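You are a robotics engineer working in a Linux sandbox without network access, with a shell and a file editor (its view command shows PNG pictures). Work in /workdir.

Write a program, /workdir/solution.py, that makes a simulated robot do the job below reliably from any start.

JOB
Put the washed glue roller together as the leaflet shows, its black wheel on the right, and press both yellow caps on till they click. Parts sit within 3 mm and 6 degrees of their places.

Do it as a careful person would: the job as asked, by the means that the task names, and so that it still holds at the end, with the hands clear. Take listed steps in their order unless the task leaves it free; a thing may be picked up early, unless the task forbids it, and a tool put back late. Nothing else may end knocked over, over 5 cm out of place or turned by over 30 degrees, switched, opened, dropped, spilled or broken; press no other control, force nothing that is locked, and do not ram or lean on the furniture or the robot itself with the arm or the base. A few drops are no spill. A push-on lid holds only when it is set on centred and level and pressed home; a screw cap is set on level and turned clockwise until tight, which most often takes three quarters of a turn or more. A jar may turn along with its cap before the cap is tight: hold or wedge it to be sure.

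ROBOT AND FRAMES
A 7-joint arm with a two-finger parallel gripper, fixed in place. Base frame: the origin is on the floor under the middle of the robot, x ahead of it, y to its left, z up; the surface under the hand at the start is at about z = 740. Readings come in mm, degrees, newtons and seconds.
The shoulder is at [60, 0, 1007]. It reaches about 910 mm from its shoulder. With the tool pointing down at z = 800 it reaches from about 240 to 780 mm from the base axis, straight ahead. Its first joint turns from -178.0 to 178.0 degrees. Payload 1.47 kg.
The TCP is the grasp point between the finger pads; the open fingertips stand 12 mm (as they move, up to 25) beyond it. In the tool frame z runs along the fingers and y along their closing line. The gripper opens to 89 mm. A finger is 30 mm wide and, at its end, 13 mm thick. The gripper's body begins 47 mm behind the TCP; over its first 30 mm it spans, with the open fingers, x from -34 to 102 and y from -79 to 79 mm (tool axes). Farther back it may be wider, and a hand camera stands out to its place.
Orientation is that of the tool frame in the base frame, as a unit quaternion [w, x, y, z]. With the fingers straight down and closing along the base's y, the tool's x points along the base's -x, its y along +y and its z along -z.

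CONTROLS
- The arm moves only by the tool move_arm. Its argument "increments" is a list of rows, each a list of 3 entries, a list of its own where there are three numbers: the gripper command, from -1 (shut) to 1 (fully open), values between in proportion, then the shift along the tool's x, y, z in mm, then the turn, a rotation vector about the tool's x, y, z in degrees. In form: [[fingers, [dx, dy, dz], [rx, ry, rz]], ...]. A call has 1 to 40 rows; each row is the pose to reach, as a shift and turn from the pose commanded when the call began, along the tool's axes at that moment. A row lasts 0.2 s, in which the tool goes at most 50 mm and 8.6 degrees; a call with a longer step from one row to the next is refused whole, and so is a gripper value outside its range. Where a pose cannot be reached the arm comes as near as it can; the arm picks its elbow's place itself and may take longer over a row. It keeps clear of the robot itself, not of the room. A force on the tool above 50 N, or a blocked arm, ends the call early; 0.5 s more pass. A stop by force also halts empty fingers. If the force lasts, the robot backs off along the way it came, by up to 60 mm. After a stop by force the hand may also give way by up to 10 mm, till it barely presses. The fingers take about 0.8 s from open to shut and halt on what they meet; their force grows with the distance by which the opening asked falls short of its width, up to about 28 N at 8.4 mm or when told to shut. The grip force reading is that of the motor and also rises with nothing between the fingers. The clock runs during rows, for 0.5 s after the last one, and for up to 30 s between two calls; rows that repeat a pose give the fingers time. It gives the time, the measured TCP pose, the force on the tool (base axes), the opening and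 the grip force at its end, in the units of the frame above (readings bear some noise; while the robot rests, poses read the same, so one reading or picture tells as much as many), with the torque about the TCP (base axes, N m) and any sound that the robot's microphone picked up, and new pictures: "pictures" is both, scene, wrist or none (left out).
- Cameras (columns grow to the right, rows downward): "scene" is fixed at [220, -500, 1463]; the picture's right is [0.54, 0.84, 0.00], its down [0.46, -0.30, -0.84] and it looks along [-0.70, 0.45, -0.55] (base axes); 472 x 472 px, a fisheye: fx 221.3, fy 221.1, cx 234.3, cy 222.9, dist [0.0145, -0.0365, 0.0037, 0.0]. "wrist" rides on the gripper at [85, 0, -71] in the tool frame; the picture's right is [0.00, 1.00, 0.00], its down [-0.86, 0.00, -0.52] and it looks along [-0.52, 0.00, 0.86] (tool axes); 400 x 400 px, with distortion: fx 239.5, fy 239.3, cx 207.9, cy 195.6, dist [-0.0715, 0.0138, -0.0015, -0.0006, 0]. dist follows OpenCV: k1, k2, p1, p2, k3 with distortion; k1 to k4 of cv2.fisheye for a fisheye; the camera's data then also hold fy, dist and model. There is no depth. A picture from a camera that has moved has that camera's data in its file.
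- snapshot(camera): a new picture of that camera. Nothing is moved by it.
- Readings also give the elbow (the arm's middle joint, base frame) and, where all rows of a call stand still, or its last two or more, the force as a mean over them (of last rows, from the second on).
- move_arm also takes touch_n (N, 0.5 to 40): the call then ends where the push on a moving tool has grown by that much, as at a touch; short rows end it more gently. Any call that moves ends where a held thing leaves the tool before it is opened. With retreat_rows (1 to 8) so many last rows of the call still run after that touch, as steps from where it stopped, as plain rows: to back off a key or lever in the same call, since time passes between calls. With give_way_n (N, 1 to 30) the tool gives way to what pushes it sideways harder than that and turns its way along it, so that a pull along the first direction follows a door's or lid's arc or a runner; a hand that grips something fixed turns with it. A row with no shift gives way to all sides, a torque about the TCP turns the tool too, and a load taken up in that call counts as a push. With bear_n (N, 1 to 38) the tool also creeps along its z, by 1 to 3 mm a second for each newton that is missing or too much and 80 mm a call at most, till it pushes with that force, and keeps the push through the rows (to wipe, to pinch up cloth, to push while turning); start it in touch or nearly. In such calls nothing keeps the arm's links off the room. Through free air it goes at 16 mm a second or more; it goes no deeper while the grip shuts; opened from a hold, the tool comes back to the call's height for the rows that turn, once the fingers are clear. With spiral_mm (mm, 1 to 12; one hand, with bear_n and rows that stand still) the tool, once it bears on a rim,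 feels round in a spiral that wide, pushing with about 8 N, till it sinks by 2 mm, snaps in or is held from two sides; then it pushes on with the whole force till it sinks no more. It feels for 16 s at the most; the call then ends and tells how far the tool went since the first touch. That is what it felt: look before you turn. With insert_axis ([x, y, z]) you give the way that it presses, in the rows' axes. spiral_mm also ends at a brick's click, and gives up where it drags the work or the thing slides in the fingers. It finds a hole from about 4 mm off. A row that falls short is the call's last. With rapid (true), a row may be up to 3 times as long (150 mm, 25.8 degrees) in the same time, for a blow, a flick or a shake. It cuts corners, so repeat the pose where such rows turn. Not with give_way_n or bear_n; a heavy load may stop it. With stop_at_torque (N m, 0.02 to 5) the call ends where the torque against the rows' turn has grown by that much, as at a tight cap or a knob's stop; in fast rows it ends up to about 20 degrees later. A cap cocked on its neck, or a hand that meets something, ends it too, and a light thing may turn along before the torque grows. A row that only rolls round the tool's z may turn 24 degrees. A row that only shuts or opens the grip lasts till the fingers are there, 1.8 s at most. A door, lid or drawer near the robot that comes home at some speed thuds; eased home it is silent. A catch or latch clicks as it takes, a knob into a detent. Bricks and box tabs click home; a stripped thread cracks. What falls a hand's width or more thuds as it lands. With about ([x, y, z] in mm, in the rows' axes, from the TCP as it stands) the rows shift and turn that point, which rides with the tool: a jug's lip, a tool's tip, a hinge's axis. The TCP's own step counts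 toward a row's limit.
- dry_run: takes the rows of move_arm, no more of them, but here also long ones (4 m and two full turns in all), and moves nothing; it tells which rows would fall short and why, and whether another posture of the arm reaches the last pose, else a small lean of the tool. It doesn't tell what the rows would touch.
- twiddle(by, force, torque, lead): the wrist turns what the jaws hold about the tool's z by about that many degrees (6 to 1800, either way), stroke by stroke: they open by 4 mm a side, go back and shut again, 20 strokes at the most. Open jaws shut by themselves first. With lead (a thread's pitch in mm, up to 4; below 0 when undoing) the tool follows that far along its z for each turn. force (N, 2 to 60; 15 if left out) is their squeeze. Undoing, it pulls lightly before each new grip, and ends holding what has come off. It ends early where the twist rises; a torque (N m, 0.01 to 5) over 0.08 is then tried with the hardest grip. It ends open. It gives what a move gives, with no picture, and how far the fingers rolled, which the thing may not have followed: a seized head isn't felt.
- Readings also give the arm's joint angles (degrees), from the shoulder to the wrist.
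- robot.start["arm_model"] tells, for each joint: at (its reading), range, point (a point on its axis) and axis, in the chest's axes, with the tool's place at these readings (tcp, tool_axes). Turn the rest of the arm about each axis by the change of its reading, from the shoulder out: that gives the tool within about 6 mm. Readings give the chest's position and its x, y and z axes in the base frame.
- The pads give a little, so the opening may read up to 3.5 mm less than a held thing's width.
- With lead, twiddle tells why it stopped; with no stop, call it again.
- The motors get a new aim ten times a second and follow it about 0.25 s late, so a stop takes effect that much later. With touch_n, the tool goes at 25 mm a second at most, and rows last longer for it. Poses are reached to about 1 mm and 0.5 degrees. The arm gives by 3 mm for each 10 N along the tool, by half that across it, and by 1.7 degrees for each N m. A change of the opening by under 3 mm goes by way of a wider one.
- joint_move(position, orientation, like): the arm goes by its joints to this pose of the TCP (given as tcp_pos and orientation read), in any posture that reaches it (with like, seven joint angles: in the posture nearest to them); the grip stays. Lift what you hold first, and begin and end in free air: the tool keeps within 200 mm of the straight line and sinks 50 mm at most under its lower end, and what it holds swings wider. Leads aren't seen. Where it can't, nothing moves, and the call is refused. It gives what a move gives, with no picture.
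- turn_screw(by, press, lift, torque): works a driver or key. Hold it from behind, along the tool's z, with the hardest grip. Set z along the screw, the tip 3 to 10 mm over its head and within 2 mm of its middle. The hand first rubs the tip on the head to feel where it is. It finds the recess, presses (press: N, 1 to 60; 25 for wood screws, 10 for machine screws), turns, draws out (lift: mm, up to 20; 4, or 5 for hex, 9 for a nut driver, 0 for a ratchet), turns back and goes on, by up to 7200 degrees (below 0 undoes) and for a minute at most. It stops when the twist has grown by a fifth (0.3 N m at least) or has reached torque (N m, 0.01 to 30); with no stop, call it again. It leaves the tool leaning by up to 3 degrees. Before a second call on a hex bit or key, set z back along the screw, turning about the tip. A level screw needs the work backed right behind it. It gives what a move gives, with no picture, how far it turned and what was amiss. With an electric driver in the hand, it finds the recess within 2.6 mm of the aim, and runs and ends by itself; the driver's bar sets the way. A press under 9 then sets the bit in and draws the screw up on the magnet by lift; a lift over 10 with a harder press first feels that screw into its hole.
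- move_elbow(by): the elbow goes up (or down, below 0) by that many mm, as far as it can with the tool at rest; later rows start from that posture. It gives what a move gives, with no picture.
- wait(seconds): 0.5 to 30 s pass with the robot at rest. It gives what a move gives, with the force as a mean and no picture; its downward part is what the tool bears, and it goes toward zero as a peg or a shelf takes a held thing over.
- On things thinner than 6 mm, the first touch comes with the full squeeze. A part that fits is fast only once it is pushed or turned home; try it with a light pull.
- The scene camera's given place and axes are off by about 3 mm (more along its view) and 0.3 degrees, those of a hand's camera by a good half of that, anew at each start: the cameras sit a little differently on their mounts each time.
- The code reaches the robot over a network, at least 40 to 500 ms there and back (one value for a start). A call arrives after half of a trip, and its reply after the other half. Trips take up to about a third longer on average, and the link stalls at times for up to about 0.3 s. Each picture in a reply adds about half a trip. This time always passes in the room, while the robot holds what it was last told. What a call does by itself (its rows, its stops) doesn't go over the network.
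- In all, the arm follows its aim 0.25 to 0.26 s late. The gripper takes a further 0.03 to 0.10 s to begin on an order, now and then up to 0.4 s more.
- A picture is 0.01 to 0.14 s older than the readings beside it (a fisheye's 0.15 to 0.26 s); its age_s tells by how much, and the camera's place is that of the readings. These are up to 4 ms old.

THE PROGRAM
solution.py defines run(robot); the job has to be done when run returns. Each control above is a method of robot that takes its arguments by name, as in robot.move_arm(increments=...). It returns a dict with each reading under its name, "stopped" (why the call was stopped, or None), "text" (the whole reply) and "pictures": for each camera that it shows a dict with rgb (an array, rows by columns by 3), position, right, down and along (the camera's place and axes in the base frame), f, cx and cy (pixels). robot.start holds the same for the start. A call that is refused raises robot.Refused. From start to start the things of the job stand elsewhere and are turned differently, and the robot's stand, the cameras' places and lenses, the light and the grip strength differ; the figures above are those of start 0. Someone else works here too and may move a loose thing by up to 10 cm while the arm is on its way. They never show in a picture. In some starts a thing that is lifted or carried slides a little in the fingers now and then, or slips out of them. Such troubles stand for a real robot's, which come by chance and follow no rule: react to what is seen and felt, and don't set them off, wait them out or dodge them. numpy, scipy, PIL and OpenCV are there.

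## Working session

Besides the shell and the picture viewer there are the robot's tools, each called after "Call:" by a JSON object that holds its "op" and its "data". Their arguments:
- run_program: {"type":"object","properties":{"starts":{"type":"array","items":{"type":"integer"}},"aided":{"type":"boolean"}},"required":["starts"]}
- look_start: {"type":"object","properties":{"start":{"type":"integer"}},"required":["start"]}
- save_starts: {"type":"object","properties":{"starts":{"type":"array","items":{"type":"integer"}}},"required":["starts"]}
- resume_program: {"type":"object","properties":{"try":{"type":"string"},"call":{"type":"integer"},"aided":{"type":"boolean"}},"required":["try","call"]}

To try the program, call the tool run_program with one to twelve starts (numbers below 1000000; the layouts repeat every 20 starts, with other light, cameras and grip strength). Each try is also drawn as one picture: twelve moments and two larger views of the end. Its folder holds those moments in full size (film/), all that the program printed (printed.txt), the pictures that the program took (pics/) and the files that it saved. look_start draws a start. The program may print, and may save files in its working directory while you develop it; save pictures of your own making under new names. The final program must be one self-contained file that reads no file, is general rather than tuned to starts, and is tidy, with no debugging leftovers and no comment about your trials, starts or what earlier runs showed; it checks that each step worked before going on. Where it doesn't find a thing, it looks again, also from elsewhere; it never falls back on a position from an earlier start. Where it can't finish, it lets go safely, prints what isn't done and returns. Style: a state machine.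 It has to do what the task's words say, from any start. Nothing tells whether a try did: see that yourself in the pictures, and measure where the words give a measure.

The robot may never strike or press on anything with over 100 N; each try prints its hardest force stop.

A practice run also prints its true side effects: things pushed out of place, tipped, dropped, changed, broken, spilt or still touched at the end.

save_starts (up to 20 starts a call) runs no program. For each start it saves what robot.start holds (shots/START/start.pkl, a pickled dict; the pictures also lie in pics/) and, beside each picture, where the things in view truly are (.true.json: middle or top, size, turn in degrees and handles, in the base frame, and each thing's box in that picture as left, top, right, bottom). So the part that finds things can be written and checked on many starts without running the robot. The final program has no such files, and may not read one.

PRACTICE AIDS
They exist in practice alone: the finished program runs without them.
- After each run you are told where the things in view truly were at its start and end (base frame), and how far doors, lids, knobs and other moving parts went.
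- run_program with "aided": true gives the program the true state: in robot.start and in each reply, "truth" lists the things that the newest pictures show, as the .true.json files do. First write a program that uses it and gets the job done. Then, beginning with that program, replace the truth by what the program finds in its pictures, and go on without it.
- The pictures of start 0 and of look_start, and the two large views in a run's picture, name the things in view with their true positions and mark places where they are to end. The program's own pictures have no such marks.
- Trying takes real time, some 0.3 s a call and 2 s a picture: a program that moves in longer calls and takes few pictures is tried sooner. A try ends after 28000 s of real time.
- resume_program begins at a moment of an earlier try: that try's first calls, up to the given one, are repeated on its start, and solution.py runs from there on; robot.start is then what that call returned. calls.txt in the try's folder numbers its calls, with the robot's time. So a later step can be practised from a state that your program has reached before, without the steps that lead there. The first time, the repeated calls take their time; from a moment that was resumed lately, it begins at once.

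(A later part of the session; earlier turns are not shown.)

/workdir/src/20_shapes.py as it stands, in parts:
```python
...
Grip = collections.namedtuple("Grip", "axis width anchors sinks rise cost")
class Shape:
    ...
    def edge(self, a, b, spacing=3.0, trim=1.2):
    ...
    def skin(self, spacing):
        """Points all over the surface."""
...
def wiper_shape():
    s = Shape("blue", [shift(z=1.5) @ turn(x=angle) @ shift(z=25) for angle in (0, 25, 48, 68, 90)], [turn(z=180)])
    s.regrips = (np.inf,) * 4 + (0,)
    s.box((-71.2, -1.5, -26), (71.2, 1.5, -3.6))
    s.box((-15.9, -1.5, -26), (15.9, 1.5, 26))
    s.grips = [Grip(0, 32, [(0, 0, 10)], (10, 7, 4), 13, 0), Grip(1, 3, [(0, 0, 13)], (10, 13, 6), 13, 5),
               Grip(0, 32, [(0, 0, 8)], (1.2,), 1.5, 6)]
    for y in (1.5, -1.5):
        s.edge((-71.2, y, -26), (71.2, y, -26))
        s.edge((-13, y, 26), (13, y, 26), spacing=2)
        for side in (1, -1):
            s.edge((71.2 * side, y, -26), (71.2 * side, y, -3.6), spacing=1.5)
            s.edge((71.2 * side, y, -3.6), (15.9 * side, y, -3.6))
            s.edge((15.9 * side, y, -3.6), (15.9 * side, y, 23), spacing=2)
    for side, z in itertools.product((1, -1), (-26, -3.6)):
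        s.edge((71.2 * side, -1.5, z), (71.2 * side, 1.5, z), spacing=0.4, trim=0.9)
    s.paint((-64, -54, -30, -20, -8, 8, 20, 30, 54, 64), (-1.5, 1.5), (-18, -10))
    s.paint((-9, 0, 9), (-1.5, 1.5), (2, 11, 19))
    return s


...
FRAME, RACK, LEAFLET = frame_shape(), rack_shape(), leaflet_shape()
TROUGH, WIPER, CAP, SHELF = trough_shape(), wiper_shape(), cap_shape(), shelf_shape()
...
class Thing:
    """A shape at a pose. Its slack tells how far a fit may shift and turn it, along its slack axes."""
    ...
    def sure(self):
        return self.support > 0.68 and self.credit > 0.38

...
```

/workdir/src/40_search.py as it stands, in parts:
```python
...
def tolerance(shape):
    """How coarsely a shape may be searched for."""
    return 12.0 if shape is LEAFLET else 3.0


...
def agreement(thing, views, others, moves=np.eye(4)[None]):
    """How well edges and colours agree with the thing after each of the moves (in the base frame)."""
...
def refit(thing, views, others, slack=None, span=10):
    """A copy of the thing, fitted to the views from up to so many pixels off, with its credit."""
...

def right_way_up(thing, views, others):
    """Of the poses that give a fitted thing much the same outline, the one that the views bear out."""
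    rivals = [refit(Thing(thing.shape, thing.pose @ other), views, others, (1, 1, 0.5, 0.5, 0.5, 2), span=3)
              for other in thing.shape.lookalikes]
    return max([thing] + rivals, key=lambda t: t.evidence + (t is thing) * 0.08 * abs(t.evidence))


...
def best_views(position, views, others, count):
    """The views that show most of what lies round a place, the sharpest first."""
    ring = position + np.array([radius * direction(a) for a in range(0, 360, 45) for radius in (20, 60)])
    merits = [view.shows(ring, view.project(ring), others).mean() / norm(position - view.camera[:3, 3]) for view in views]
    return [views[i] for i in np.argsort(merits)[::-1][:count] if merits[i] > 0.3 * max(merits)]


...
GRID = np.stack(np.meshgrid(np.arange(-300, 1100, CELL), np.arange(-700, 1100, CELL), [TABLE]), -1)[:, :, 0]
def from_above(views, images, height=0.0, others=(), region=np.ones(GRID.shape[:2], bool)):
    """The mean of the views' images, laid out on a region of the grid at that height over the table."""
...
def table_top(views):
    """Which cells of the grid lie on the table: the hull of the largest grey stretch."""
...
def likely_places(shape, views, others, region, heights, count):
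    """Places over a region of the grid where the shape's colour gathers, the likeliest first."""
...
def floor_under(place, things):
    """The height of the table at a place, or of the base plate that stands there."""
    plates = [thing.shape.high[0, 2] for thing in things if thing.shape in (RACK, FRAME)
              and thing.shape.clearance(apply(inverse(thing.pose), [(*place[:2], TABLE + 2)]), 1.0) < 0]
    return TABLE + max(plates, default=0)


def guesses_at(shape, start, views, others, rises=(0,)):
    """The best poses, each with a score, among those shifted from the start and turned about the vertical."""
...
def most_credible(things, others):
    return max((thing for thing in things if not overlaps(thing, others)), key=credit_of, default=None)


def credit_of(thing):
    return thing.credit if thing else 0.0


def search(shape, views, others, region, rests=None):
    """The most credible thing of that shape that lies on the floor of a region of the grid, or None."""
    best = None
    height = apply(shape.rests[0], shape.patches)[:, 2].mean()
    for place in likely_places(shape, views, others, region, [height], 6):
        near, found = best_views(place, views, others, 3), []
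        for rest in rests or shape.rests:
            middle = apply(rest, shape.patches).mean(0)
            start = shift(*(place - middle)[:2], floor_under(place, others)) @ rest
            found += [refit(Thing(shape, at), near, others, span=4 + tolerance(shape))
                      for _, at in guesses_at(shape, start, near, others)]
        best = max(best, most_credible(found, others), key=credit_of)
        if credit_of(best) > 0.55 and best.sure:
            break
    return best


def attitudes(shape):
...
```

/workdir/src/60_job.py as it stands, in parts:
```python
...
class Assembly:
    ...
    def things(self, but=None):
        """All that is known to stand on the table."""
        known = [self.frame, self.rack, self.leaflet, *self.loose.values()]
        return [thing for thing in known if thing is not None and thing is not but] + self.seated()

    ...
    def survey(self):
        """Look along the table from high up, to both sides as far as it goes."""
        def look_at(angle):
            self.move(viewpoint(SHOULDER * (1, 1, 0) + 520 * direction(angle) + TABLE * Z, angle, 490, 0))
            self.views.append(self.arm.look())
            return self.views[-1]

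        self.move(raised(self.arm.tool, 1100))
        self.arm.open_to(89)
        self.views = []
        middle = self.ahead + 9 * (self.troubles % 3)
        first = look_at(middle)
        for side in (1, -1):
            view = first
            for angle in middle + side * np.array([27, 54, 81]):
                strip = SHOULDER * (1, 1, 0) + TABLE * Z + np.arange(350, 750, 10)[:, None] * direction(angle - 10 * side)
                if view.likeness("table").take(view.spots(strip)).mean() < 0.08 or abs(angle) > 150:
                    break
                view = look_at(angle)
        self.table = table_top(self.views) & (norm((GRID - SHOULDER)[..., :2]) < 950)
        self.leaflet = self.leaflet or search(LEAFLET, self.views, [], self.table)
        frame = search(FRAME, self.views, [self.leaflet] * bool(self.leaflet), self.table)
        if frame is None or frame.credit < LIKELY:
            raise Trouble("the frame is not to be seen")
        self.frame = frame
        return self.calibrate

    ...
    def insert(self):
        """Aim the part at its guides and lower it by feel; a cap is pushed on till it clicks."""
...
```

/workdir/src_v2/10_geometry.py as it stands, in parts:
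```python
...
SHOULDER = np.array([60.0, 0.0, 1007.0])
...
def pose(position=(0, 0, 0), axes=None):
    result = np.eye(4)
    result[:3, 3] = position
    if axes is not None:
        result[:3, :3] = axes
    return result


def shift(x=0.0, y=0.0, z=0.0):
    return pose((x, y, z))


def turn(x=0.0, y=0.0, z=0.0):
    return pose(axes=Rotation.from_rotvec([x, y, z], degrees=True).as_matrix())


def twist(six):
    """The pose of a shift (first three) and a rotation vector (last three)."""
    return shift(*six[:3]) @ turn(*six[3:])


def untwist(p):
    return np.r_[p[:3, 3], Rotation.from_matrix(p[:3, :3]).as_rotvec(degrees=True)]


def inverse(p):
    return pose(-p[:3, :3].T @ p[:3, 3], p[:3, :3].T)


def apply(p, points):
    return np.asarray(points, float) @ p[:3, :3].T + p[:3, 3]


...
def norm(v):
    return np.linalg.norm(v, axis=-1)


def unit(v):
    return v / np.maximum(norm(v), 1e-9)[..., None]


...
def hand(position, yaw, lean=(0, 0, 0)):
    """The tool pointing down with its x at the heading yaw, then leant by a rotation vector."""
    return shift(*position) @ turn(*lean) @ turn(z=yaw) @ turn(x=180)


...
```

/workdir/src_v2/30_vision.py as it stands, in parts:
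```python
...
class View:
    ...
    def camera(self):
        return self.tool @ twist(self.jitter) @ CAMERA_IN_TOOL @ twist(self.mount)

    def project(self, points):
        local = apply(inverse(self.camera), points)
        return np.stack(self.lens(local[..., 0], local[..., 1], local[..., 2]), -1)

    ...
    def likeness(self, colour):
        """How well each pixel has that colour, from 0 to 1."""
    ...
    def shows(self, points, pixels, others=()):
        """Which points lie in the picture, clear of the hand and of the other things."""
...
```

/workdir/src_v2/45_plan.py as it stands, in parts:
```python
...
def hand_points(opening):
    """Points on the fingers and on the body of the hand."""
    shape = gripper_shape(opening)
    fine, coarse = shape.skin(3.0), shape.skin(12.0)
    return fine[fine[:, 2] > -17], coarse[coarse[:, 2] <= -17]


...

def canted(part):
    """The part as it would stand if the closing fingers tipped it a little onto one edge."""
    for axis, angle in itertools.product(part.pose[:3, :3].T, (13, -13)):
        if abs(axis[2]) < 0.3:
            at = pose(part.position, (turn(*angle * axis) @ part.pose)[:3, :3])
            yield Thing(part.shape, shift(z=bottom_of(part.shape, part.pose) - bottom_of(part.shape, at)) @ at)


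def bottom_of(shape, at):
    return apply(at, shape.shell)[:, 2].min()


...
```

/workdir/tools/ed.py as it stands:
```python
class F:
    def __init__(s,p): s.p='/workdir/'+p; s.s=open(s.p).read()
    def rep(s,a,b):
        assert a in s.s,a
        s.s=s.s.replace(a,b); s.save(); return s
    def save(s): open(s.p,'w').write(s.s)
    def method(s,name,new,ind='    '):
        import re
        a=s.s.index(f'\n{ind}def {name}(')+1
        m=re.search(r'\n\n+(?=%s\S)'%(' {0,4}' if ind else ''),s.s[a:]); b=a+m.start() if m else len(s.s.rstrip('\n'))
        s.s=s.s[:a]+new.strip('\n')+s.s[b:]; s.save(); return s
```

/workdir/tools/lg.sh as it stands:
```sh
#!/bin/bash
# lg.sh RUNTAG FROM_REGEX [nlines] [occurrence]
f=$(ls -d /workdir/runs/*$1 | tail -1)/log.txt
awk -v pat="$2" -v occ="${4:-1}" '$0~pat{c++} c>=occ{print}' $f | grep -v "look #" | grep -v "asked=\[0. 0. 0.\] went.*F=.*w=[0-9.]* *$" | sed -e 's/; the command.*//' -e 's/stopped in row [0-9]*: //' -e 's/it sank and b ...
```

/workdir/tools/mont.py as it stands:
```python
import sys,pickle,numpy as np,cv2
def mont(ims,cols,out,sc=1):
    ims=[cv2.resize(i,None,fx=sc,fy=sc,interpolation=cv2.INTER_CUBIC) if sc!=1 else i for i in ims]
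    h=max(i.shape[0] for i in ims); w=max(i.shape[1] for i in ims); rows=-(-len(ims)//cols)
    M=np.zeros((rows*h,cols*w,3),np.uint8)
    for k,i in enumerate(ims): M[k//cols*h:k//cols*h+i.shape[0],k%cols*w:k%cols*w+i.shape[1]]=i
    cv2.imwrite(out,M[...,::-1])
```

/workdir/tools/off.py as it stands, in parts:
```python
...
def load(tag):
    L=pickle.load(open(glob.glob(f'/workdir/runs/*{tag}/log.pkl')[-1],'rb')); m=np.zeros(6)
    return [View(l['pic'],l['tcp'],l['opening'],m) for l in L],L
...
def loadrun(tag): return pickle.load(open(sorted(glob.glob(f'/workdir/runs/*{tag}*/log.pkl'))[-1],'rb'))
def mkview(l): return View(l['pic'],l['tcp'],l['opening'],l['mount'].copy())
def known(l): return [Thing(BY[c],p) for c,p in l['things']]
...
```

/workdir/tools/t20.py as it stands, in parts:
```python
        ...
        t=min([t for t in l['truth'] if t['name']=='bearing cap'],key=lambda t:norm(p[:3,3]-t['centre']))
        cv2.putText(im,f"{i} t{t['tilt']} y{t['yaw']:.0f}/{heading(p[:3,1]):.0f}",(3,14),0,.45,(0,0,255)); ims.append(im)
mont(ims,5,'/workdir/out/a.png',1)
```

View /workdir/out/a.png

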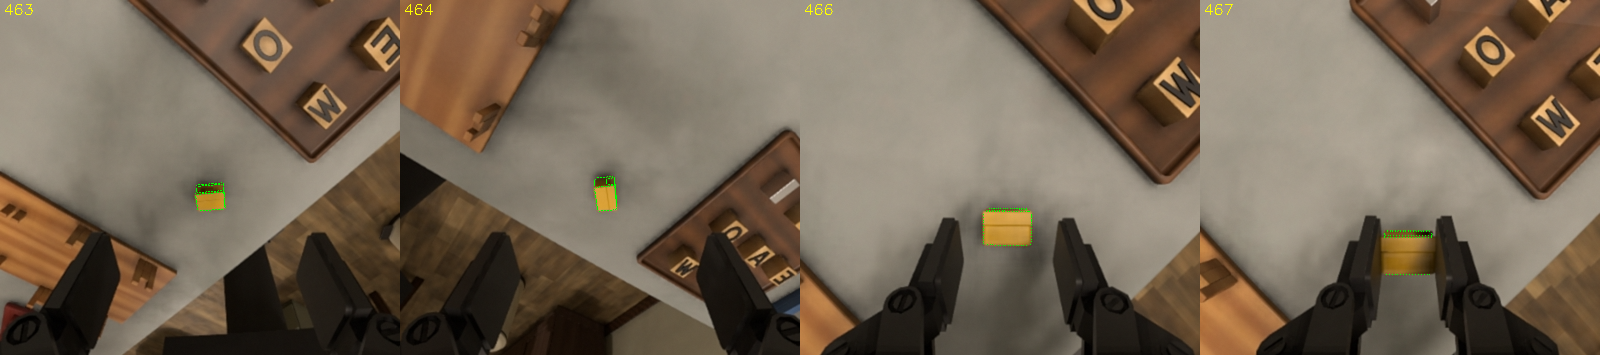

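```bash
cd /workdir && export OMP_NUM_THREADS=1 OPENBLAS_NUM_THREADS=1 && cat > tools/t22.py <<'E'
exec(open('/workdir/tools/off.py').read())
def faces(shape,eye,rays):
    a,b=((c-eye)[:,None]/rays for c in (shape.low,shape.high))
    enters=np.minimum(a,b); depth=np.where(enters.max(2)<np.maximum(a,b).min(2),enters.max(2),np.inf)
    box=depth.argmin(0); k=np.arange(len(rays)); axis=enters[box,k].argmax(1)
    level=(eye+np.minimum(depth.min(0),1e4)[:,None]*rays)[k,axis]
    return np.where(np.isfinite(depth.min(0)),1000*axis+np.round(level/2),-999)
def mottle(things,views,others):
    out=np.zeros(len(things))
    for view in views:
        t=things[0]; px=view.project(apply(t.pose,t.shape.shell))
        hull=cv2.convexHull(px.astype(np.float32))
        mask=cv2.erode(cv2.fillConvexPoly(np.zeros((400,400),np.uint8),np.round(hull).astype(np.int32),1),np.ones((3,3)))
        pixels=np.argwhere(mask)[:,::-1]
        if len(pixels)<30: continue
        rays=view.rays(pixels); eye=view.camera[:3,3]
        keep=view.shows(eye+unit(rays)*norm(t.position-eye),pixels,others); pixels,rays=pixels[keep],rays[keep]
        if len(pixels)<30: continue
        col=np.log(view.smooth[pixels[:,1],pixels[:,0]]+15)
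        r=[]
        for th in things:
            back=inverse(th.pose); lab=faces(th.shape,apply(back,eye),rays@back[:3,:3].T)
            r.append(sum(np.abs(col[lab==k]-np.median(col[lab==k],0)).sum() for k in np.unique(lab)))
        out+=np.log(r)-np.log(min(r))
    return out
tot={}
for tag in ('020_start22','020_start28','020_start32','019_start0','018_start1','019_start7'):
    try: L=loadrun(tag)
    except Exception: continue
    n=0
    for i in range(1,len(L)):
        l=L[i]; f=[p for c,p,j in l['fits'] if c=='yellow']; f0=[p for c,p,j in L[i-1]['fits'] if c=='yellow']
        if not f or not f0 or l['opening']<80 or L[i-1]['opening']<80 or not np.allclose(f[-1],f0[-1]) or f[-1][2,3]>765: continue
        p=f[-1]; tr=[t for t in l['truth'] or [] if t['name']=='bearing cap' and norm(p[:3,3]-t['centre'])<3]
        if not tr or norm(p[:3,3]-mkview(l).camera[:3,3])>300: continue
        n+=1
        if n>8 and n%5: continue
        vs=[mkview(L[i-1]),mkview(l)]
        th=Thing(CAP,p); k=min(range(4),key=lambda k:-(p@turn(y=90*k))[2,2]); 
        others=[t for t in known(l) if norm(t.position-p[:3,3])>20]
        hyp=[refit(Thing(CAP,p@turn(y=90*(k+j))),vs,others,(1,1,.5,.5,.5,2),span=3) for j in range(4)]
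        m=mottle(hyp,vs,others); ev=np.array([h.evidence for h in hyp])
        print(tag,i,'tilt',tr[0]['tilt'],'mottle',m.round(2),m.argmin(),'ev',ev.round(),ev.argmax(),'job',(-k)%4)
E
python3 tools/t22.py
```

```text
020_start22 195 tilt 0 mottle [0.2  0.15 0.   0.18] 2 ev [78. 71. 63. 84.] 3 job 0
020_start22 200 tilt 0 mottle [0.28 0.24 0.12 0.22] 2 ev [65. 58. 51. 69.] 3 job 0
020_start22 210 tilt 0 mottle [0.03 0.14 0.39 0.12] 0 ev [75. 61. 34. 59.] 0 job 0
020_start22 215 tilt 90 mottle [0.05 0.02 0.44 0.17] 1 ev [52. 76. 38. 74.] 1 job 1
020_start22 217 tilt 90 mottle [0.25 0.   0.69 0.38] 1 ev [47. 64. 27. 57.] 1 job 3
020_start22 223 tilt 90 mottle [0.28 0.23 0.45 0.04] 3 ev [45. 57. 24. 52.] 1 job 1
020_start22 229 tilt 90 mottle [0.22 0.   0.38 0.21] 1 ev [51. 75. 33. 56.] 1 job 1
020_start22 235 tilt 90 mottle [0.18 0.   0.3  0.17] 1 ev [54. 77. 38. 59.] 1 job 1
020_start22 247 tilt 90 mottle [0.2  0.   0.34 0.18] 1 ev [51. 80. 36. 58.] 1 job 1
020_start22 277 tilt 90 mottle [0.21 0.   0.42 0.19] 1 ev [54. 75. 33. 54.] 1 job 1
020_start22 300 tilt 90 mottle [0.11 0.1  0.34 0.02] 3 ev [66. 90. 48. 64.] 1 job 0
020_start28 84 tilt 0 mottle [0.   0.34 0.46 0.24] 0 ev [73. 79. 40. 60.] 1 job 0
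020_start28 89 tilt 0 mottle [0.07 0.16 0.4  0.1 ] 0 ev [89. 92. 63. 74.] 1 job 0
020_start28 91 tilt 0 mottle [0.03 0.2  0.76 0.18] 0 ev [74. 68. 35. 64.] 0 job 1
020_start28 95 tilt 0 mottle [0.09 0.33 0.66 0.25] 0 ev [95. 98. 64. 87.] 1 job 1
020_start28 97 tilt 0 mottle [0.   0.23 0.7  0.22] 0 ev [80. 77. 39. 60.] 0 job 0
020_start28 101 tilt 0 mottle [0.   0.19 0.56 0.15] 0 ev [83. 79. 43. 66.] 0 job 0
020_start28 105 tilt 0 mottle [0.   0.2  0.65 0.16] 0 ev [84. 77. 39. 61.] 0 job 0
020_start28 115 tilt 0 mottle [0.   0.15 0.16 0.14] 0 ev [81. 88. 47. 83.] 1 job 0
020_start28 122 tilt 90 mottle [0.1  0.01 0.34 0.12] 1 ev [ 76. 110.  55.  92.] 1 job 3
020_start28 152 tilt 90 mottle [0.12 0.02 0.35 0.12] 1 ev [69. 84. 51. 71.] 1 job 1
020_start28 182 tilt 90 mottle [0.09 0.   0.35 0.08] 1 ev [67. 78. 48. 70.] 1 job 1
020_start28 212 tilt 90 mottle [0.03 0.03 0.44 0.04] 1 ev [ 98. 119.  84.  99.] 1 job 1
020_start28 242 tilt 90 mottle [0.1  0.   0.66 0.13] 1 ev [102. 118.  81. 113.] 1 job 1
020_start28 272 tilt 90 mottle [0.04 0.04 0.52 0.03] 3 ev [104. 119.  82. 106.] 1 job 1
020_start28 302 tilt 90 mottle [0.02 0.   0.49 0.04] 1 ev [105. 120.  83. 114.] 1 job 3
020_start28 332 tilt 90 mottle [0.04 0.05 0.39 0.07] 0 ev [ 97. 110.  80.  98.] 1 job 1
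020_start28 362 tilt 90 mottle [0.04 0.04 0.55 0.07] 0 ev [105. 120.  85. 115.] 1 job 1
020_start28 392 tilt 90 mottle [0.25 0.   0.65 0.33] 1 ev [70. 86. 46. 76.] 1 job 1
020_start28 422 tilt 90 mottle [0.05 0.09 0.56 0.09] 0 ev [105. 121.  86. 106.] 1 job 1
020_start28 452 tilt 90 mottle [0.04 0.06 0.54 0.06] 0 ev [ 98. 121.  85. 111.] 1 job 1
020_start32 155 tilt 0 mottle [0.04 0.1  0.19 0.14] 0 ev [76. 75. 39. 66.] 0 job 0
020_start32 160 tilt 0 mottle [0.   0.13 0.25 0.13] 0 ev [33. 26. 11. 25.] 0 job 1
020_start32 162 tilt 0 mottle [0.07 0.43 0.63 0.28] 0 ev [72. 68. 43. 56.] 0 job 0
020_start32 164 tilt 0 mottle [0.05 0.38 0.62 0.27] 0 ev [74. 72. 45. 56.] 0 job 0
020_start32 166 tilt 0 mottle [0.06 0.38 0.73 0.26] 0 ev [70. 64. 40. 51.] 0 job 0
020_start32 168 tilt 0 mottle [0.08 0.36 0.65 0.23] 0 ev [74. 66. 44. 56.] 0 job 0
020_start32 170 tilt 0 mottle [0.09 0.43 0.67 0.25] 0 ev [75. 67. 45. 59.] 0 job 0
020_start32 172 tilt 0 mottle [0.07 0.39 0.7  0.27] 0 ev [78. 68. 49. 57.] 0 job 0
020_start32 176 tilt 0 mottle [0.09 0.36 0.62 0.21] 0 ev [69. 61. 42. 50.] 0 job 0
019_start0 54 tilt 0 mottle [0.24 0.15 0.02 0.12] 2 ev [100. 112.  88. 106.] 1 job 0
019_start0 63 tilt 0 mottle [0.   0.44 0.86 0.32] 0 ev [76. 71. 36. 62.] 0 job 0
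```

```bash
cd /workdir && export OMP_NUM_THREADS=1 OPENBLAS_NUM_THREADS=1 && cat > tools/t23.py <<'E'
exec(open('/workdir/tools/off.py').read())
ims=[]
for tag,ids in (('020_start22',[194,195,199,200,222,223,299,300]),('020_start28',[271,272,331,332]),('019_start0',[53,54,55,56])):
    L=loadrun(tag)
    for i in ids:
        l=L[i]; v=mkview(l); p=[p for c,p,j in l['fits'] if c=='yellow'][-1]
        c=v.project(p[:3,3]); s=int(50*240/norm(p[:3,3]-v.camera[:3,3]))
        im=cv2.resize(cv2.getRectSubPix(l['pic']['rgb'],(s,s),tuple(map(float,c))),(190,190),interpolation=cv2.INTER_CUBIC)
        im=(255*(im/255.)**0.65).astype(np.uint8)
        t=min([t for t in l['truth'] if t['name']=='bearing cap'],key=lambda t:norm(p[:3,3]-t['centre']))
        cv2.putText(im,f"{i} t{t['tilt']}",(3,14),0,.45,(0,0,255)); ims.append(im)
mont(ims,8,'/workdir/out/a.png',1)
E
python3 tools/t23.py
```

```text
(no output)
```

View /workdir/out/a.png

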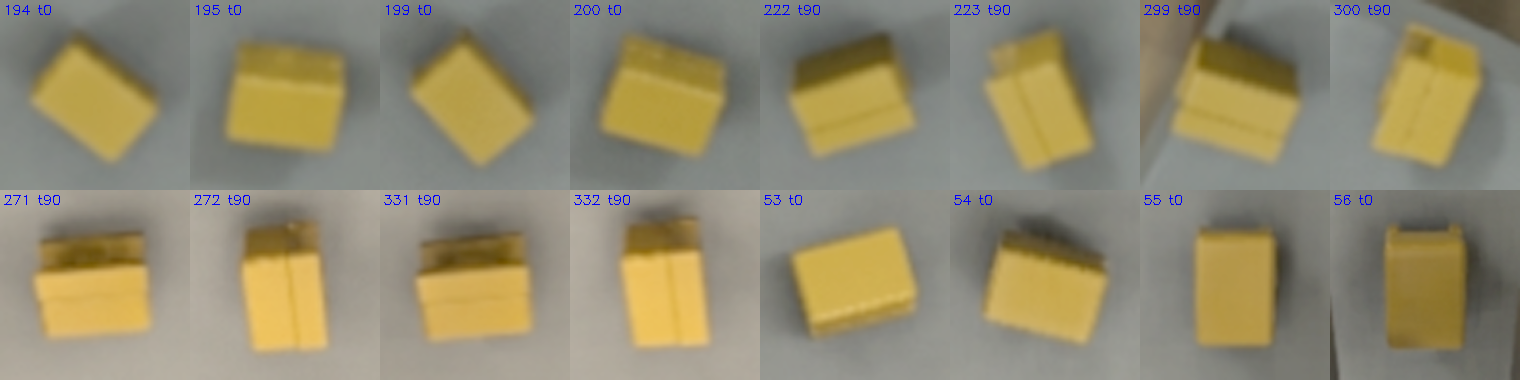

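```bash
cd /workdir && export OMP_NUM_THREADS=1 OPENBLAS_NUM_THREADS=1 && python3 - <<'E'
s=open('tools/t22.py').read()
a=s.index('def faces'); b=s.index('tot={}')
s=s[:a]+'''
def seam(th,views,others):
    dips=[]
    for side in (1,-1):
        if side*th.pose[2,0]<0.7: continue
        for view in views:
            lines=apply(th.pose,[[(9.6*side,y,z) for y in np.linspace(-10,10,15)] for z in np.arange(-5,1.1,0.5)])
            px=view.project(lines)
            if view.shows(lines[6],px[6],others).all():
                g=np.log(cv2.remap(view.smooth,px.astype(np.float32),None,cv2.INTER_CUBIC).sum(2)).mean(1)
                dips.append(((g[:-8]+g[8:])/2-g[4:-4]).max())
    return 100*np.mean(dips) if dips else 0
'''+s[b:]
s=s.replace("m=mottle(hyp,vs,others)","m=np.array([seam(h,vs,others) for h in hyp])").replace("m.argmin()","m.argmax()").replace("if n>8 and n%5","if n>5 and n%9")
open('tools/t24.py','w').write(s)
E
python3 tools/t24.py
```

```text
020_start22 195 tilt 0 mottle [0.   0.15 0.   0.37] 3 ev [78. 71. 63. 84.] 3 job 0
020_start22 200 tilt 0 mottle [0.   0.27 0.   0.24] 1 ev [65. 58. 51. 69.] 3 job 0
020_start22 210 tilt 0 mottle [0.   0.31 0.   0.23] 1 ev [75. 61. 34. 59.] 0 job 0
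020_start22 215 tilt 90 mottle [ 0.    9.56  0.   -0.07] 1 ev [52. 76. 38. 74.] 1 job 1
020_start22 217 tilt 90 mottle [ 0.    6.83  0.   -0.35] 1 ev [47. 64. 27. 57.] 1 job 3
020_start22 241 tilt 90 mottle [ 0.    6.9   0.   -0.34] 1 ev [56. 78. 35. 59.] 1 job 1
020_start22 293 tilt 90 mottle [ 0.    6.07  0.   -0.29] 1 ev [58. 81. 38. 61.] 1 job 1
020_start28 84 tilt 0 mottle [0.   0.14 0.   0.18] 3 ev [73. 79. 40. 60.] 1 job 0
020_start28 89 tilt 0 mottle [ 0.   -0.03  0.    0.23] 3 ev [89. 92. 63. 74.] 1 job 0
020_start28 91 tilt 0 mottle [0.   0.01 0.   0.15] 3 ev [74. 68. 35. 64.] 0 job 1
020_start28 95 tilt 0 mottle [0.   0.03 0.   0.81] 3 ev [95. 98. 64. 87.] 1 job 1
020_start28 97 tilt 0 mottle [0.   0.32 0.   0.08] 1 ev [80. 77. 39. 60.] 0 job 0
020_start28 120 tilt 90 mottle [ 0.   10.18  0.    0.59] 1 ev [ 78. 100.  59.  91.] 1 job 1
020_start28 170 tilt 90 mottle [ 0.    8.17  0.   -0.  ] 1 ev [56. 80. 39. 59.] 1 job 1
020_start28 224 tilt 90 mottle [0.   5.96 0.   0.06] 1 ev [105. 121.  85. 117.] 1 job 1
020_start28 278 tilt 90 mottle [ 0.    5.84  0.   -0.01] 1 ev [102. 115.  84. 109.] 1 job 1
020_start28 332 tilt 90 mottle [0.   6.02 0.   0.2 ] 1 ev [ 97. 110.  80.  98.] 1 job 1
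020_start28 386 tilt 90 mottle [0.   6.26 0.   0.34] 1 ev [106. 123.  86. 117.] 1 job 1
020_start28 440 tilt 90 mottle [0.   5.93 0.   0.01] 1 ev [109. 120.  87. 118.] 1 job 1
020_start32 155 tilt 0 mottle [0.   0.34 0.   0.29] 1 ev [76. 75. 39. 66.] 0 job 0
020_start32 160 tilt 0 mottle [ 0.   -0.05  0.    0.36] 3 ev [33. 26. 11. 25.] 0 job 1
020_start32 162 tilt 0 mottle [ 0.   -0.05  0.    0.33] 3 ev [72. 68. 43. 56.] 0 job 0
020_start32 164 tilt 0 mottle [0.   0.13 0.   0.14] 3 ev [74. 72. 45. 56.] 0 job 0
020_start32 166 tilt 0 mottle [0.   0.18 0.   0.23] 3 ev [70. 64. 40. 51.] 0 job 0
020_start32 174 tilt 0 mottle [0.   0.08 0.   0.17] 3 ev [79. 76. 55. 64.] 0 job 0
019_start0 54 tilt 0 mottle [0.   0.32 0.   0.44] 3 ev [100. 112.  88. 106.] 1 job 0
019_start0 63 tilt 0 mottle [0.   0.01 0.   0.19] 3 ev [76. 71. 36. 62.] 0 job 0
```

```bash
cd /workdir && export OMP_NUM_THREADS=1 OPENBLAS_NUM_THREADS=1 && rm -rf src_v1 && cp -r src src_v3 && cat > /tmp/e1.py <<'E'
import sys; sys.path.insert(0,'/workdir/tools')
from ed import F
s=F('src/20_shapes.py')
s.rep('for angle in (0, 25, 48, 68, 90)], [turn(z=180)])\n    s.regrips = (np.inf,) * 4 + (0,)','for angle in (90, 0, 25, 48, 68)], [turn(z=180)])\n    s.regrips = (0,) + (np.inf,) * 4')
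s.rep('''               Grip(0, 32, [(0, 0, 8)], (1.2,), 1.5, 6)]''','''               Grip(0, 32, [(0, 0, 8)], (1.2,), 1.5, 6),
               Grip(2, 52, [(0, 0, 0)], (1.2,), 1.5, 7), Grip(2, 22.4, [(x, 0, -14.8) for x in (36, -36, 55, -55)], (1.2,), 1.5, 8)]''')
s.rep("return self.support > 0.68 and self.credit > 0.38","return self.support > (0.6 if self.shape.rolls else 0.68) and self.credit > 0.38")
s=F('src/40_search.py')
s.method('right_way_up','''
def seam_shows(cap, views, others):
    """Whether the upper face of a cap that lies on its side has the dark line where its leg begins."""
    across = np.copysign(9.6, cap.pose[2, 0])
    lines = apply(cap.pose, [[(across, y, z) for y in np.linspace(-10, 10, 15)] for z in np.arange(-5, 1.1, 0.5)])
    dips = []
    for view in views:
        pixels = view.project(lines)
        if view.shows(lines[6], pixels[6], others).all():
            light = np.log(1 + cv2.remap(view.smooth, pixels.astype(np.float32), None, cv2.INTER_LINEAR).sum(2)).mean(1)
            dips.append(((light[:-8] + light[8:]) / 2 - light[4:-4]).max())
    return bool(dips) and np.median(dips) > 0.02


def right_way_up(thing, views, others):
    """Of the poses that give a fitted thing much the same outline, the one that the views bear out."""
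    def merit(rival):
        if rival.shape is CAP and abs(rival.pose[2, 0]) > 0.7:
            return rival.evidence * (2 if seam_shows(rival, views, others) else 0.5)
        return rival.evidence * (1 + 0.04 * rival.pose[2, 2])

    rivals = [refit(Thing(thing.shape, thing.pose @ other), views, others, (1, 1, 0.5, 0.5, 0.5, 2), span=3)
              for other in [np.eye(4)] + thing.shape.lookalikes]
    return max(rivals, key=merit)
''',ind='')
s.method('search','''
def search(shape, views, others, region, rests=None):
    """The most credible thing of that shape that lies on the floor of a region of the grid, or None."""
    best = None
    height = apply(shape.rests[0], shape.patches)[:, 2].mean()
    places = likely_places(shape, views, others, region, [height], 6)
    rests = rests or shape.rests
    for place, rest in [*itertools.product(places[:3], rests), *itertools.product(places[3:], rests[:2])]:
        near, middle = best_views(place, views, others, 3), apply(rest, shape.patches).mean(0)
        start = shift(*(place - middle)[:2], floor_under(place, others)) @ rest
        found = [refit(Thing(shape, at), near, others, span=4 + tolerance(shape))
                 for _, at in guesses_at(shape, start, near, others)]
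        best = max(best, most_credible(found, others), key=credit_of)
        if credit_of(best) > (0.55 if rest is rests[-1] else 0.75) and best.sure:
            break
    return best
''',ind='')
s=F('src/45_plan.py')
s.rep('''    fine, coarse = shape.skin(3.0), shape.skin(12.0)
    return fine[fine[:, 2] > -17], coarse[coarse[:, 2] <= -17]''','''    fine, medium, coarse = shape.skin(3.0), shape.skin(6.0), shape.skin(12.0)
    return fine[fine[:, 2] > -17], medium[(medium[:, 2] <= -17) & (medium[:, 2] > -78)], coarse[coarse[:, 2] <= -78]''')
s.rep('"""Points on the fingers and on the body of the hand."""','"""Points on the fingers, on the front of the hand and on the rest of it."""')
s.method('canted','''
def canted(part):
    """The part as it would stand if the closing fingers tipped it a little onto one edge."""
    for axis, angle in itertools.product(part.pose[:3, :3].T, (13, -13)):
        at = pose(part.position, (turn(*angle * axis) @ part.pose)[:3, :3])
        rise = bottom_of(part.shape, part.pose) - bottom_of(part.shape, at)
        if abs(axis[2]) < 0.3 and rise < 3.5:
            yield Thing(part.shape, shift(z=rise) @ at)
''',ind='')
E
python3 /tmp/e1.py && grep -n "hand_points" src/*.py; tools/lg.sh 020_start32 "== survey" 14; python3 tools/sv.py 020_start32 "[0,1,2,3,4,5]" 3 1.0
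```

```text
src/45_plan.py:45:def hand_points(opening):
src/45_plan.py:59:              for points in (*hand_points(round(opening)), load) if points is not None]
src/50_arm.py:42:    points = np.vstack([hand_points(round(opening))[0]] + ([] if load is None else [load]))
== survey [trough] t=0.0 cpu=1
 search white -> [582.2 -47.9 740.2] up=[-0. -0.5 0.87] sup=0.79 cr=0.70 cl=0.51 1s
 search red -> [497.2 3.6 740.] up=[-0. 0. 1.] sup=0.39 cr=0.10 cl=0.15 30s
!! Trouble(the frame is not to be seen)
== recover [trough] t=24.3 cpu=32
== survey [trough] t=24.3 cpu=32
 search red -> [444.8 89.1 740.2] up=[-0. -0. 1.] sup=0.90 cr=0.87 cl=0.51 6s
== calibrate [trough] t=73.7 cpu=39
 fit red [12, 13, 14, 15] moved=[-0. -1.6 -0.4 0. -0. -0.2] sup=0.91/2649 cr=0.88 cl=0.51
 mount [-0.12 0.12 0.07 -0.12 0.11 0.07] [444.82 87.44 739.83 0.04 -0.03 -34.52] 0.91478175
== take_stock [trough] t=94.0 cpu=42
 search white -> [581.5 -46.9 740.1] up=[-0. -0.5 0.87] sup=0.79 cr=0.57 cl=0.59 2s
 search oak -> [422. -137.5 740.] up=[0. -0. 1.] sup=0.85 cr=0.71 cl=0.50 4s
 search yellow -> [687. 287.7 749.9] up=[-0. 0. 1.] sup=0.87 cr=0.80 cl=0.54 1s
```

View /workdir/out/a.png

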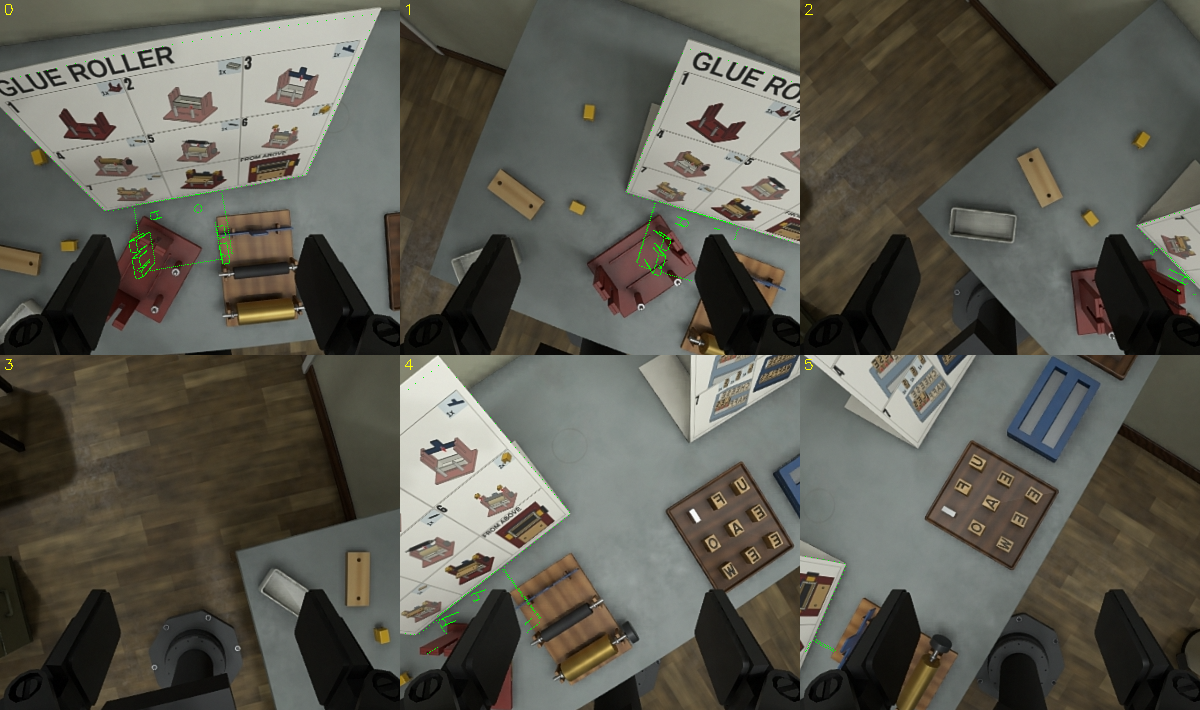

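```bash
cd /workdir && export OMP_NUM_THREADS=1 OPENBLAS_NUM_THREADS=1 && cat > tools/t25.py <<'E'
exec(open('/workdir/tools/off.py').read())
L=loadrun('020_start32'); vs=[mkview(l) for l in L[:6]]
table=table_top(vs)
lf=search(LEAFLET,vs,[],table); others=[lf]
T=Thing(FRAME,twist(np.array([444.82,87.44,739.83,0,0,-34.52])))
print('table at frame',table[norm(GRID-T.position)<60].mean())
h=apply(FRAME.rests[0],FRAME.patches)[:,2].mean()
pl=likely_places(FRAME,vs,others,table,[h],6); print(np.array(pl), apply(T.pose,FRAME.patches).mean(0))
near=best_views(pl[0],vs,others,3); print([vs.index(v) for v in near])
print(agreement(T,near[:2],others))
mid=FRAME.patches.mean(0)
for s,at in guesses_at(FRAME,shift(*(pl[0]-mid)[:2],740),near,others): print(s,untwist(at))
mont([(255*v.likeness('red')[...,None].repeat(3,2)).astype(np.uint8) for v in vs[:3]]+[(255*table[::-1,:,None].repeat(3,2)).astype(np.uint8)],4,'/workdir/out/a.png',1)
E
python3 tools/t25.py
```

```text
table at frame 0.0
[[ 498.    -22.    783.27]
 [ 582.    -58.    783.27]
 [ 420.   -508.    783.27]
 [ 600.   -118.    783.27]
 [ 558.      2.    783.27]
 [ 522.    -82.    783.27]] [444.36  86.77 783.1 ]
[0]
(array([0.54]), array([0.97]))
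0.08558011265836486 [497.18   5.23 740.     0.     0.    94.69]
0.07816042267423211 [540.45  12.41 740.     0.     0.   146.93]
```

```bash
cd /workdir && export OMP_NUM_THREADS=1 OPENBLAS_NUM_THREADS=1 && cat tools/t3.py; ls runs | tr '\n' ' '; cat > /tmp/e2.py <<'E'
import sys; sys.path.insert(0,'/workdir/tools')
from ed import F
s=F('src/40_search.py')
s.method('table_top','''
def table_top(views):
    """Which cells of the grid lie on the table: the hull of the large grey stretches."""
    grey = from_above(views, [view.likeness("table") for view in views]) > 0.7
    grey &= norm((GRID - SHOULDER)[..., :2]) > 260
    grey = cv2.morphologyEx(grey.astype(np.uint8), cv2.MORPH_OPEN, np.ones((7, 7)))
    contours, _ = cv2.findContours(grey, cv2.RETR_EXTERNAL, cv2.CHAIN_APPROX_SIMPLE)
    if contours:
        largest = max(map(cv2.contourArea, contours))
        cv2.fillConvexPoly(grey, cv2.convexHull(np.vstack([c for c in contours if cv2.contourArea(c) > 0.2 * largest])), 2)
    return grey == 2
''',ind='')
E
python3 /tmp/e2.py
```

```text
exec(open('/workdir/tools/off.py').read())
def err(t,ts):
    if t is None or not ts: return '   ?'
    e=min((untwist(inverse(o.pose@w)@t.pose) for o in ts for w in t.shape.twins),key=lambda e:norm(e))
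    return '%3.0f/%-2.0f'%(norm(e[:3]),norm(e[3:]))
for s in eval(sys.argv[1]):
    V,L=load(f'start{s}'); tr=alltruth(L); known=[]; line=f'{s} '; reg=table_top(V)&(norm(GRID[...,:2]-SHOULDER[:2])<950); cv2.imwrite(f'out/top{s}.png',reg.T[::-1,::-1].astype(np.uint8)*255)
    T={n:truths(tr,n) for n in SHAPES}
    T['rack']=[Thing(RACK,shift(z=-34)@T['rubber roller'][0].pose)]
    T['leaf']=[Thing(LEAFLET,shift(*t['centre'][:2],740)@turn(z=t['yaw'])@shift(y=-96)@turn(x=-30)) for t in tr if t['name']=='roller leaflet']
    for n,sh in (('leaf',LEAFLET),('roller frame',FRAME),('rack',RACK),('brass roller',BRASS),('rubber roller',RUBBER),('glue wiper',WIPER),('feed shelf',SHELF),('glue trough',TROUGH),('bearing cap',CAP),('bearing cap',CAP)):
        t0=time.time(); t=search(sh,V,known,reg if sh not in (BRASS,RUBBER,WIPER) else norm(GRID-known[2].position)<150,rests=sh.rests[1:2] if sh.rolls else sh.rests[:1]); c=t.credit if t else 0
        line+=f'|{n.split()[-1][:2]} {err(t,T[n])} {c:.2f} {time.time()-t0:.0f}'
        if t: known.append(t)
    print(line,flush=True)
002_start1 003_start5 004_start5 005_start5 006_start5 007_start5 008_start5 009_start100 009_start102 010_start120 010_start121 010_start122 010_start123 010_start124 010_start125 010_start126 010_start127 010_start128 010_start129 011_start130 011_start131 011_start132 011_start133 011_start134 011_start135 011_start136 011_start137 011_start138 011_start139 012_start5 013_start5 014_start5 014_start7 015_start4 015_start5 015_start7 015_start9 016_start9 017_start9 018_start4 018_start5 018_start7 018_start9 019_start0 019_start1 019_start10 019_start11 019_start14 019_start6 020_start22 020_start23 020_start28 020_start32 
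```

```bash
cd /workdir && export OMP_NUM_THREADS=1 OPENBLAS_NUM_THREADS=1 && cat > tools/t26.py <<'E'
exec(open('/workdir/tools/off.py').read())
ims=[]
for s in list(range(120,140))+[32,22,23,28]:
    V,L=load(f'start{s}'); V=V[:6] if s<100 else V
    if s<100: V=[v for v in V if v.camera[2,3]>1180]
    reg=table_top(V)&(norm(GRID[...,:2]-SHOULDER[:2])<950)
    rgb=np.stack([from_above(V,[v.smooth[...,k] for v in V]) for k in range(3)],-1).astype(np.uint8)
    e=reg&~cv2.erode(reg.astype(np.uint8),np.ones((3,3))).astype(bool); rgb[e]=(0,255,0)
    im=np.ascontiguousarray(rgb.transpose(1,0,2)[::-1,::-1]); cv2.putText(im,str(s),(3,14),0,.5,(255,255,0)); ims.append(im)
mont(ims,6,'/workdir/out/a.png',1)
E
python3 tools/t26.py
```

```text
(no output)
```

View /workdir/out/a.png

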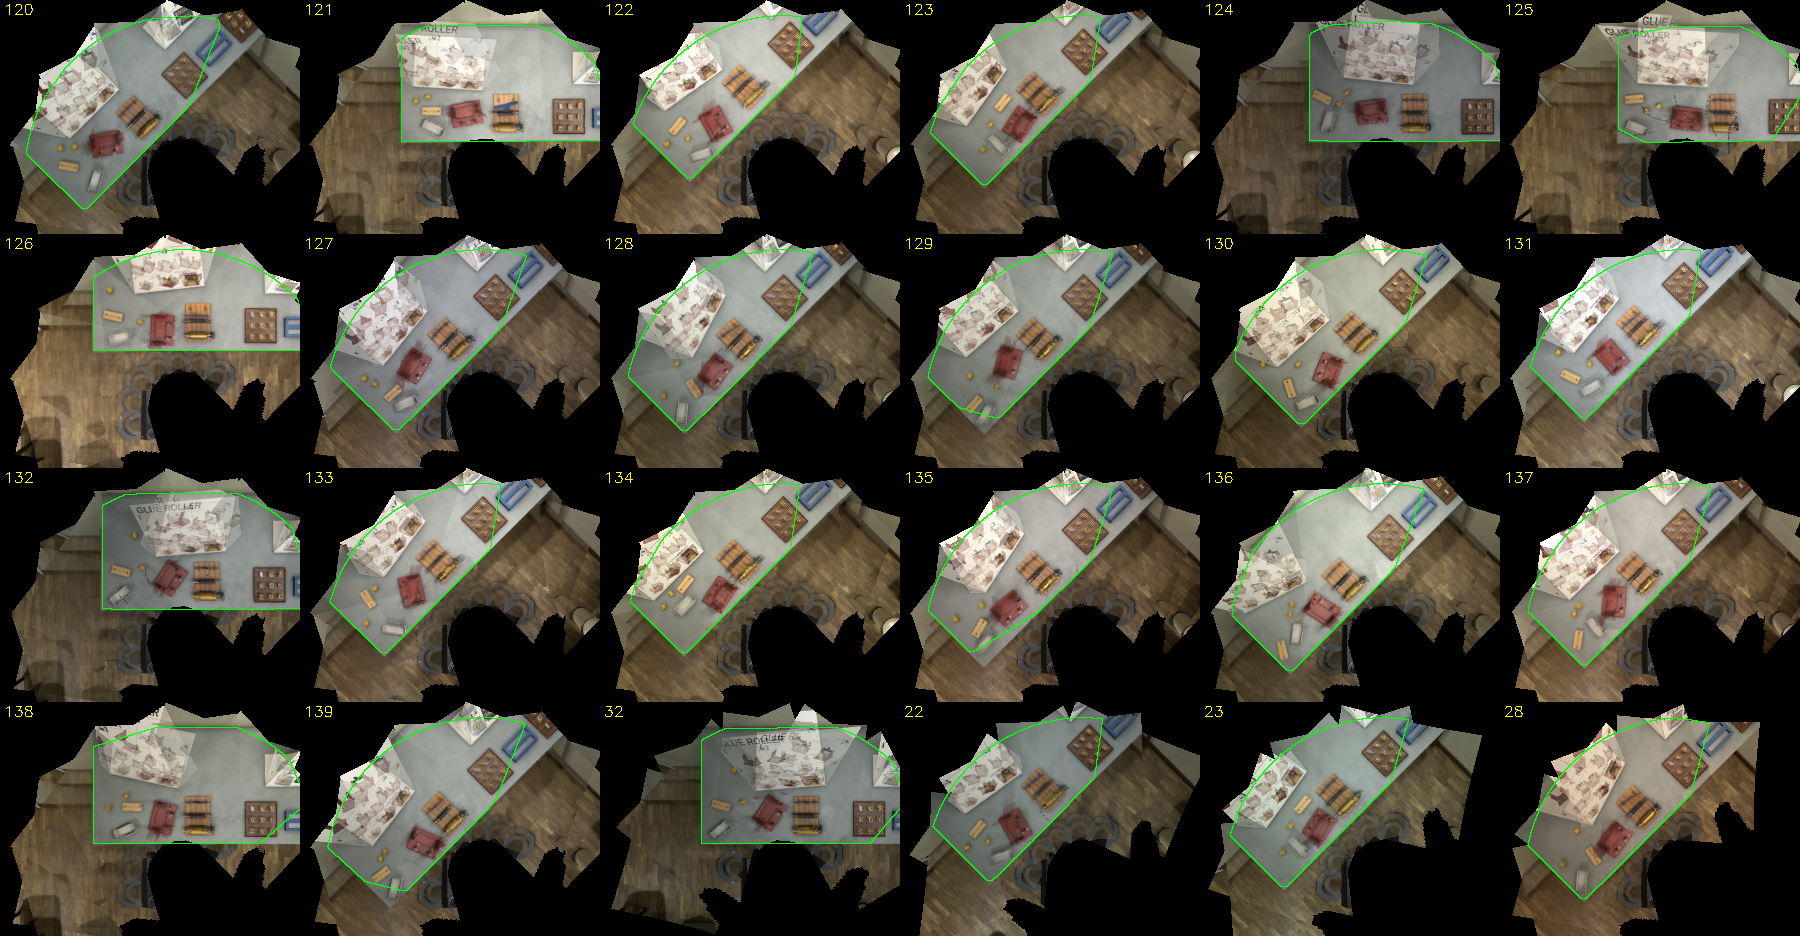

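```bash
cd /workdir && export OMP_NUM_THREADS=1 OPENBLAS_NUM_THREADS=1 && cat > /tmp/e2.py <<'E'
import sys; sys.path.insert(0,'/workdir/tools')
from ed import F
s=F('src/40_search.py')
s.method('table_top','''
def table_top(views):
    """Which cells of the grid lie on the table: the rectangle round the large grey stretches."""
    grey = from_above(views, [view.likeness("table") for view in views]) > 0.7
    reach = norm((GRID - SHOULDER)[..., :2])
    grey = cv2.morphologyEx((grey & (reach > 260)).astype(np.uint8), cv2.MORPH_OPEN, np.ones((7, 7)))
    contours, _ = cv2.findContours(grey, cv2.RETR_EXTERNAL, cv2.CHAIN_APPROX_SIMPLE)
    if contours:
        largest = max(map(cv2.contourArea, contours))
        box = cv2.minAreaRect(np.vstack([c for c in contours if cv2.contourArea(c) > 0.2 * largest]))
        cv2.fillConvexPoly(grey, np.round(cv2.boxPoints(box)).astype(np.int32), 2)
    return (grey == 2) & (reach < 950)
''',ind='')
F('src/60_job.py').rep("table_top(self.views) & (norm((GRID - SHOULDER)[..., :2]) < 950)","table_top(self.views)")
E
python3 /tmp/e2.py; sed -i "s/mont(ims,6,'\/workdir\/out\/a.png',1)/mont([cv2.resize(i,None,fx=.7,fy=.7,interpolation=cv2.INTER_AREA) for i in ims],6,'\/workdir\/out\/a.png',1)/" tools/t26.py; python3 tools/t26.py
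```

```text
(no output)
```

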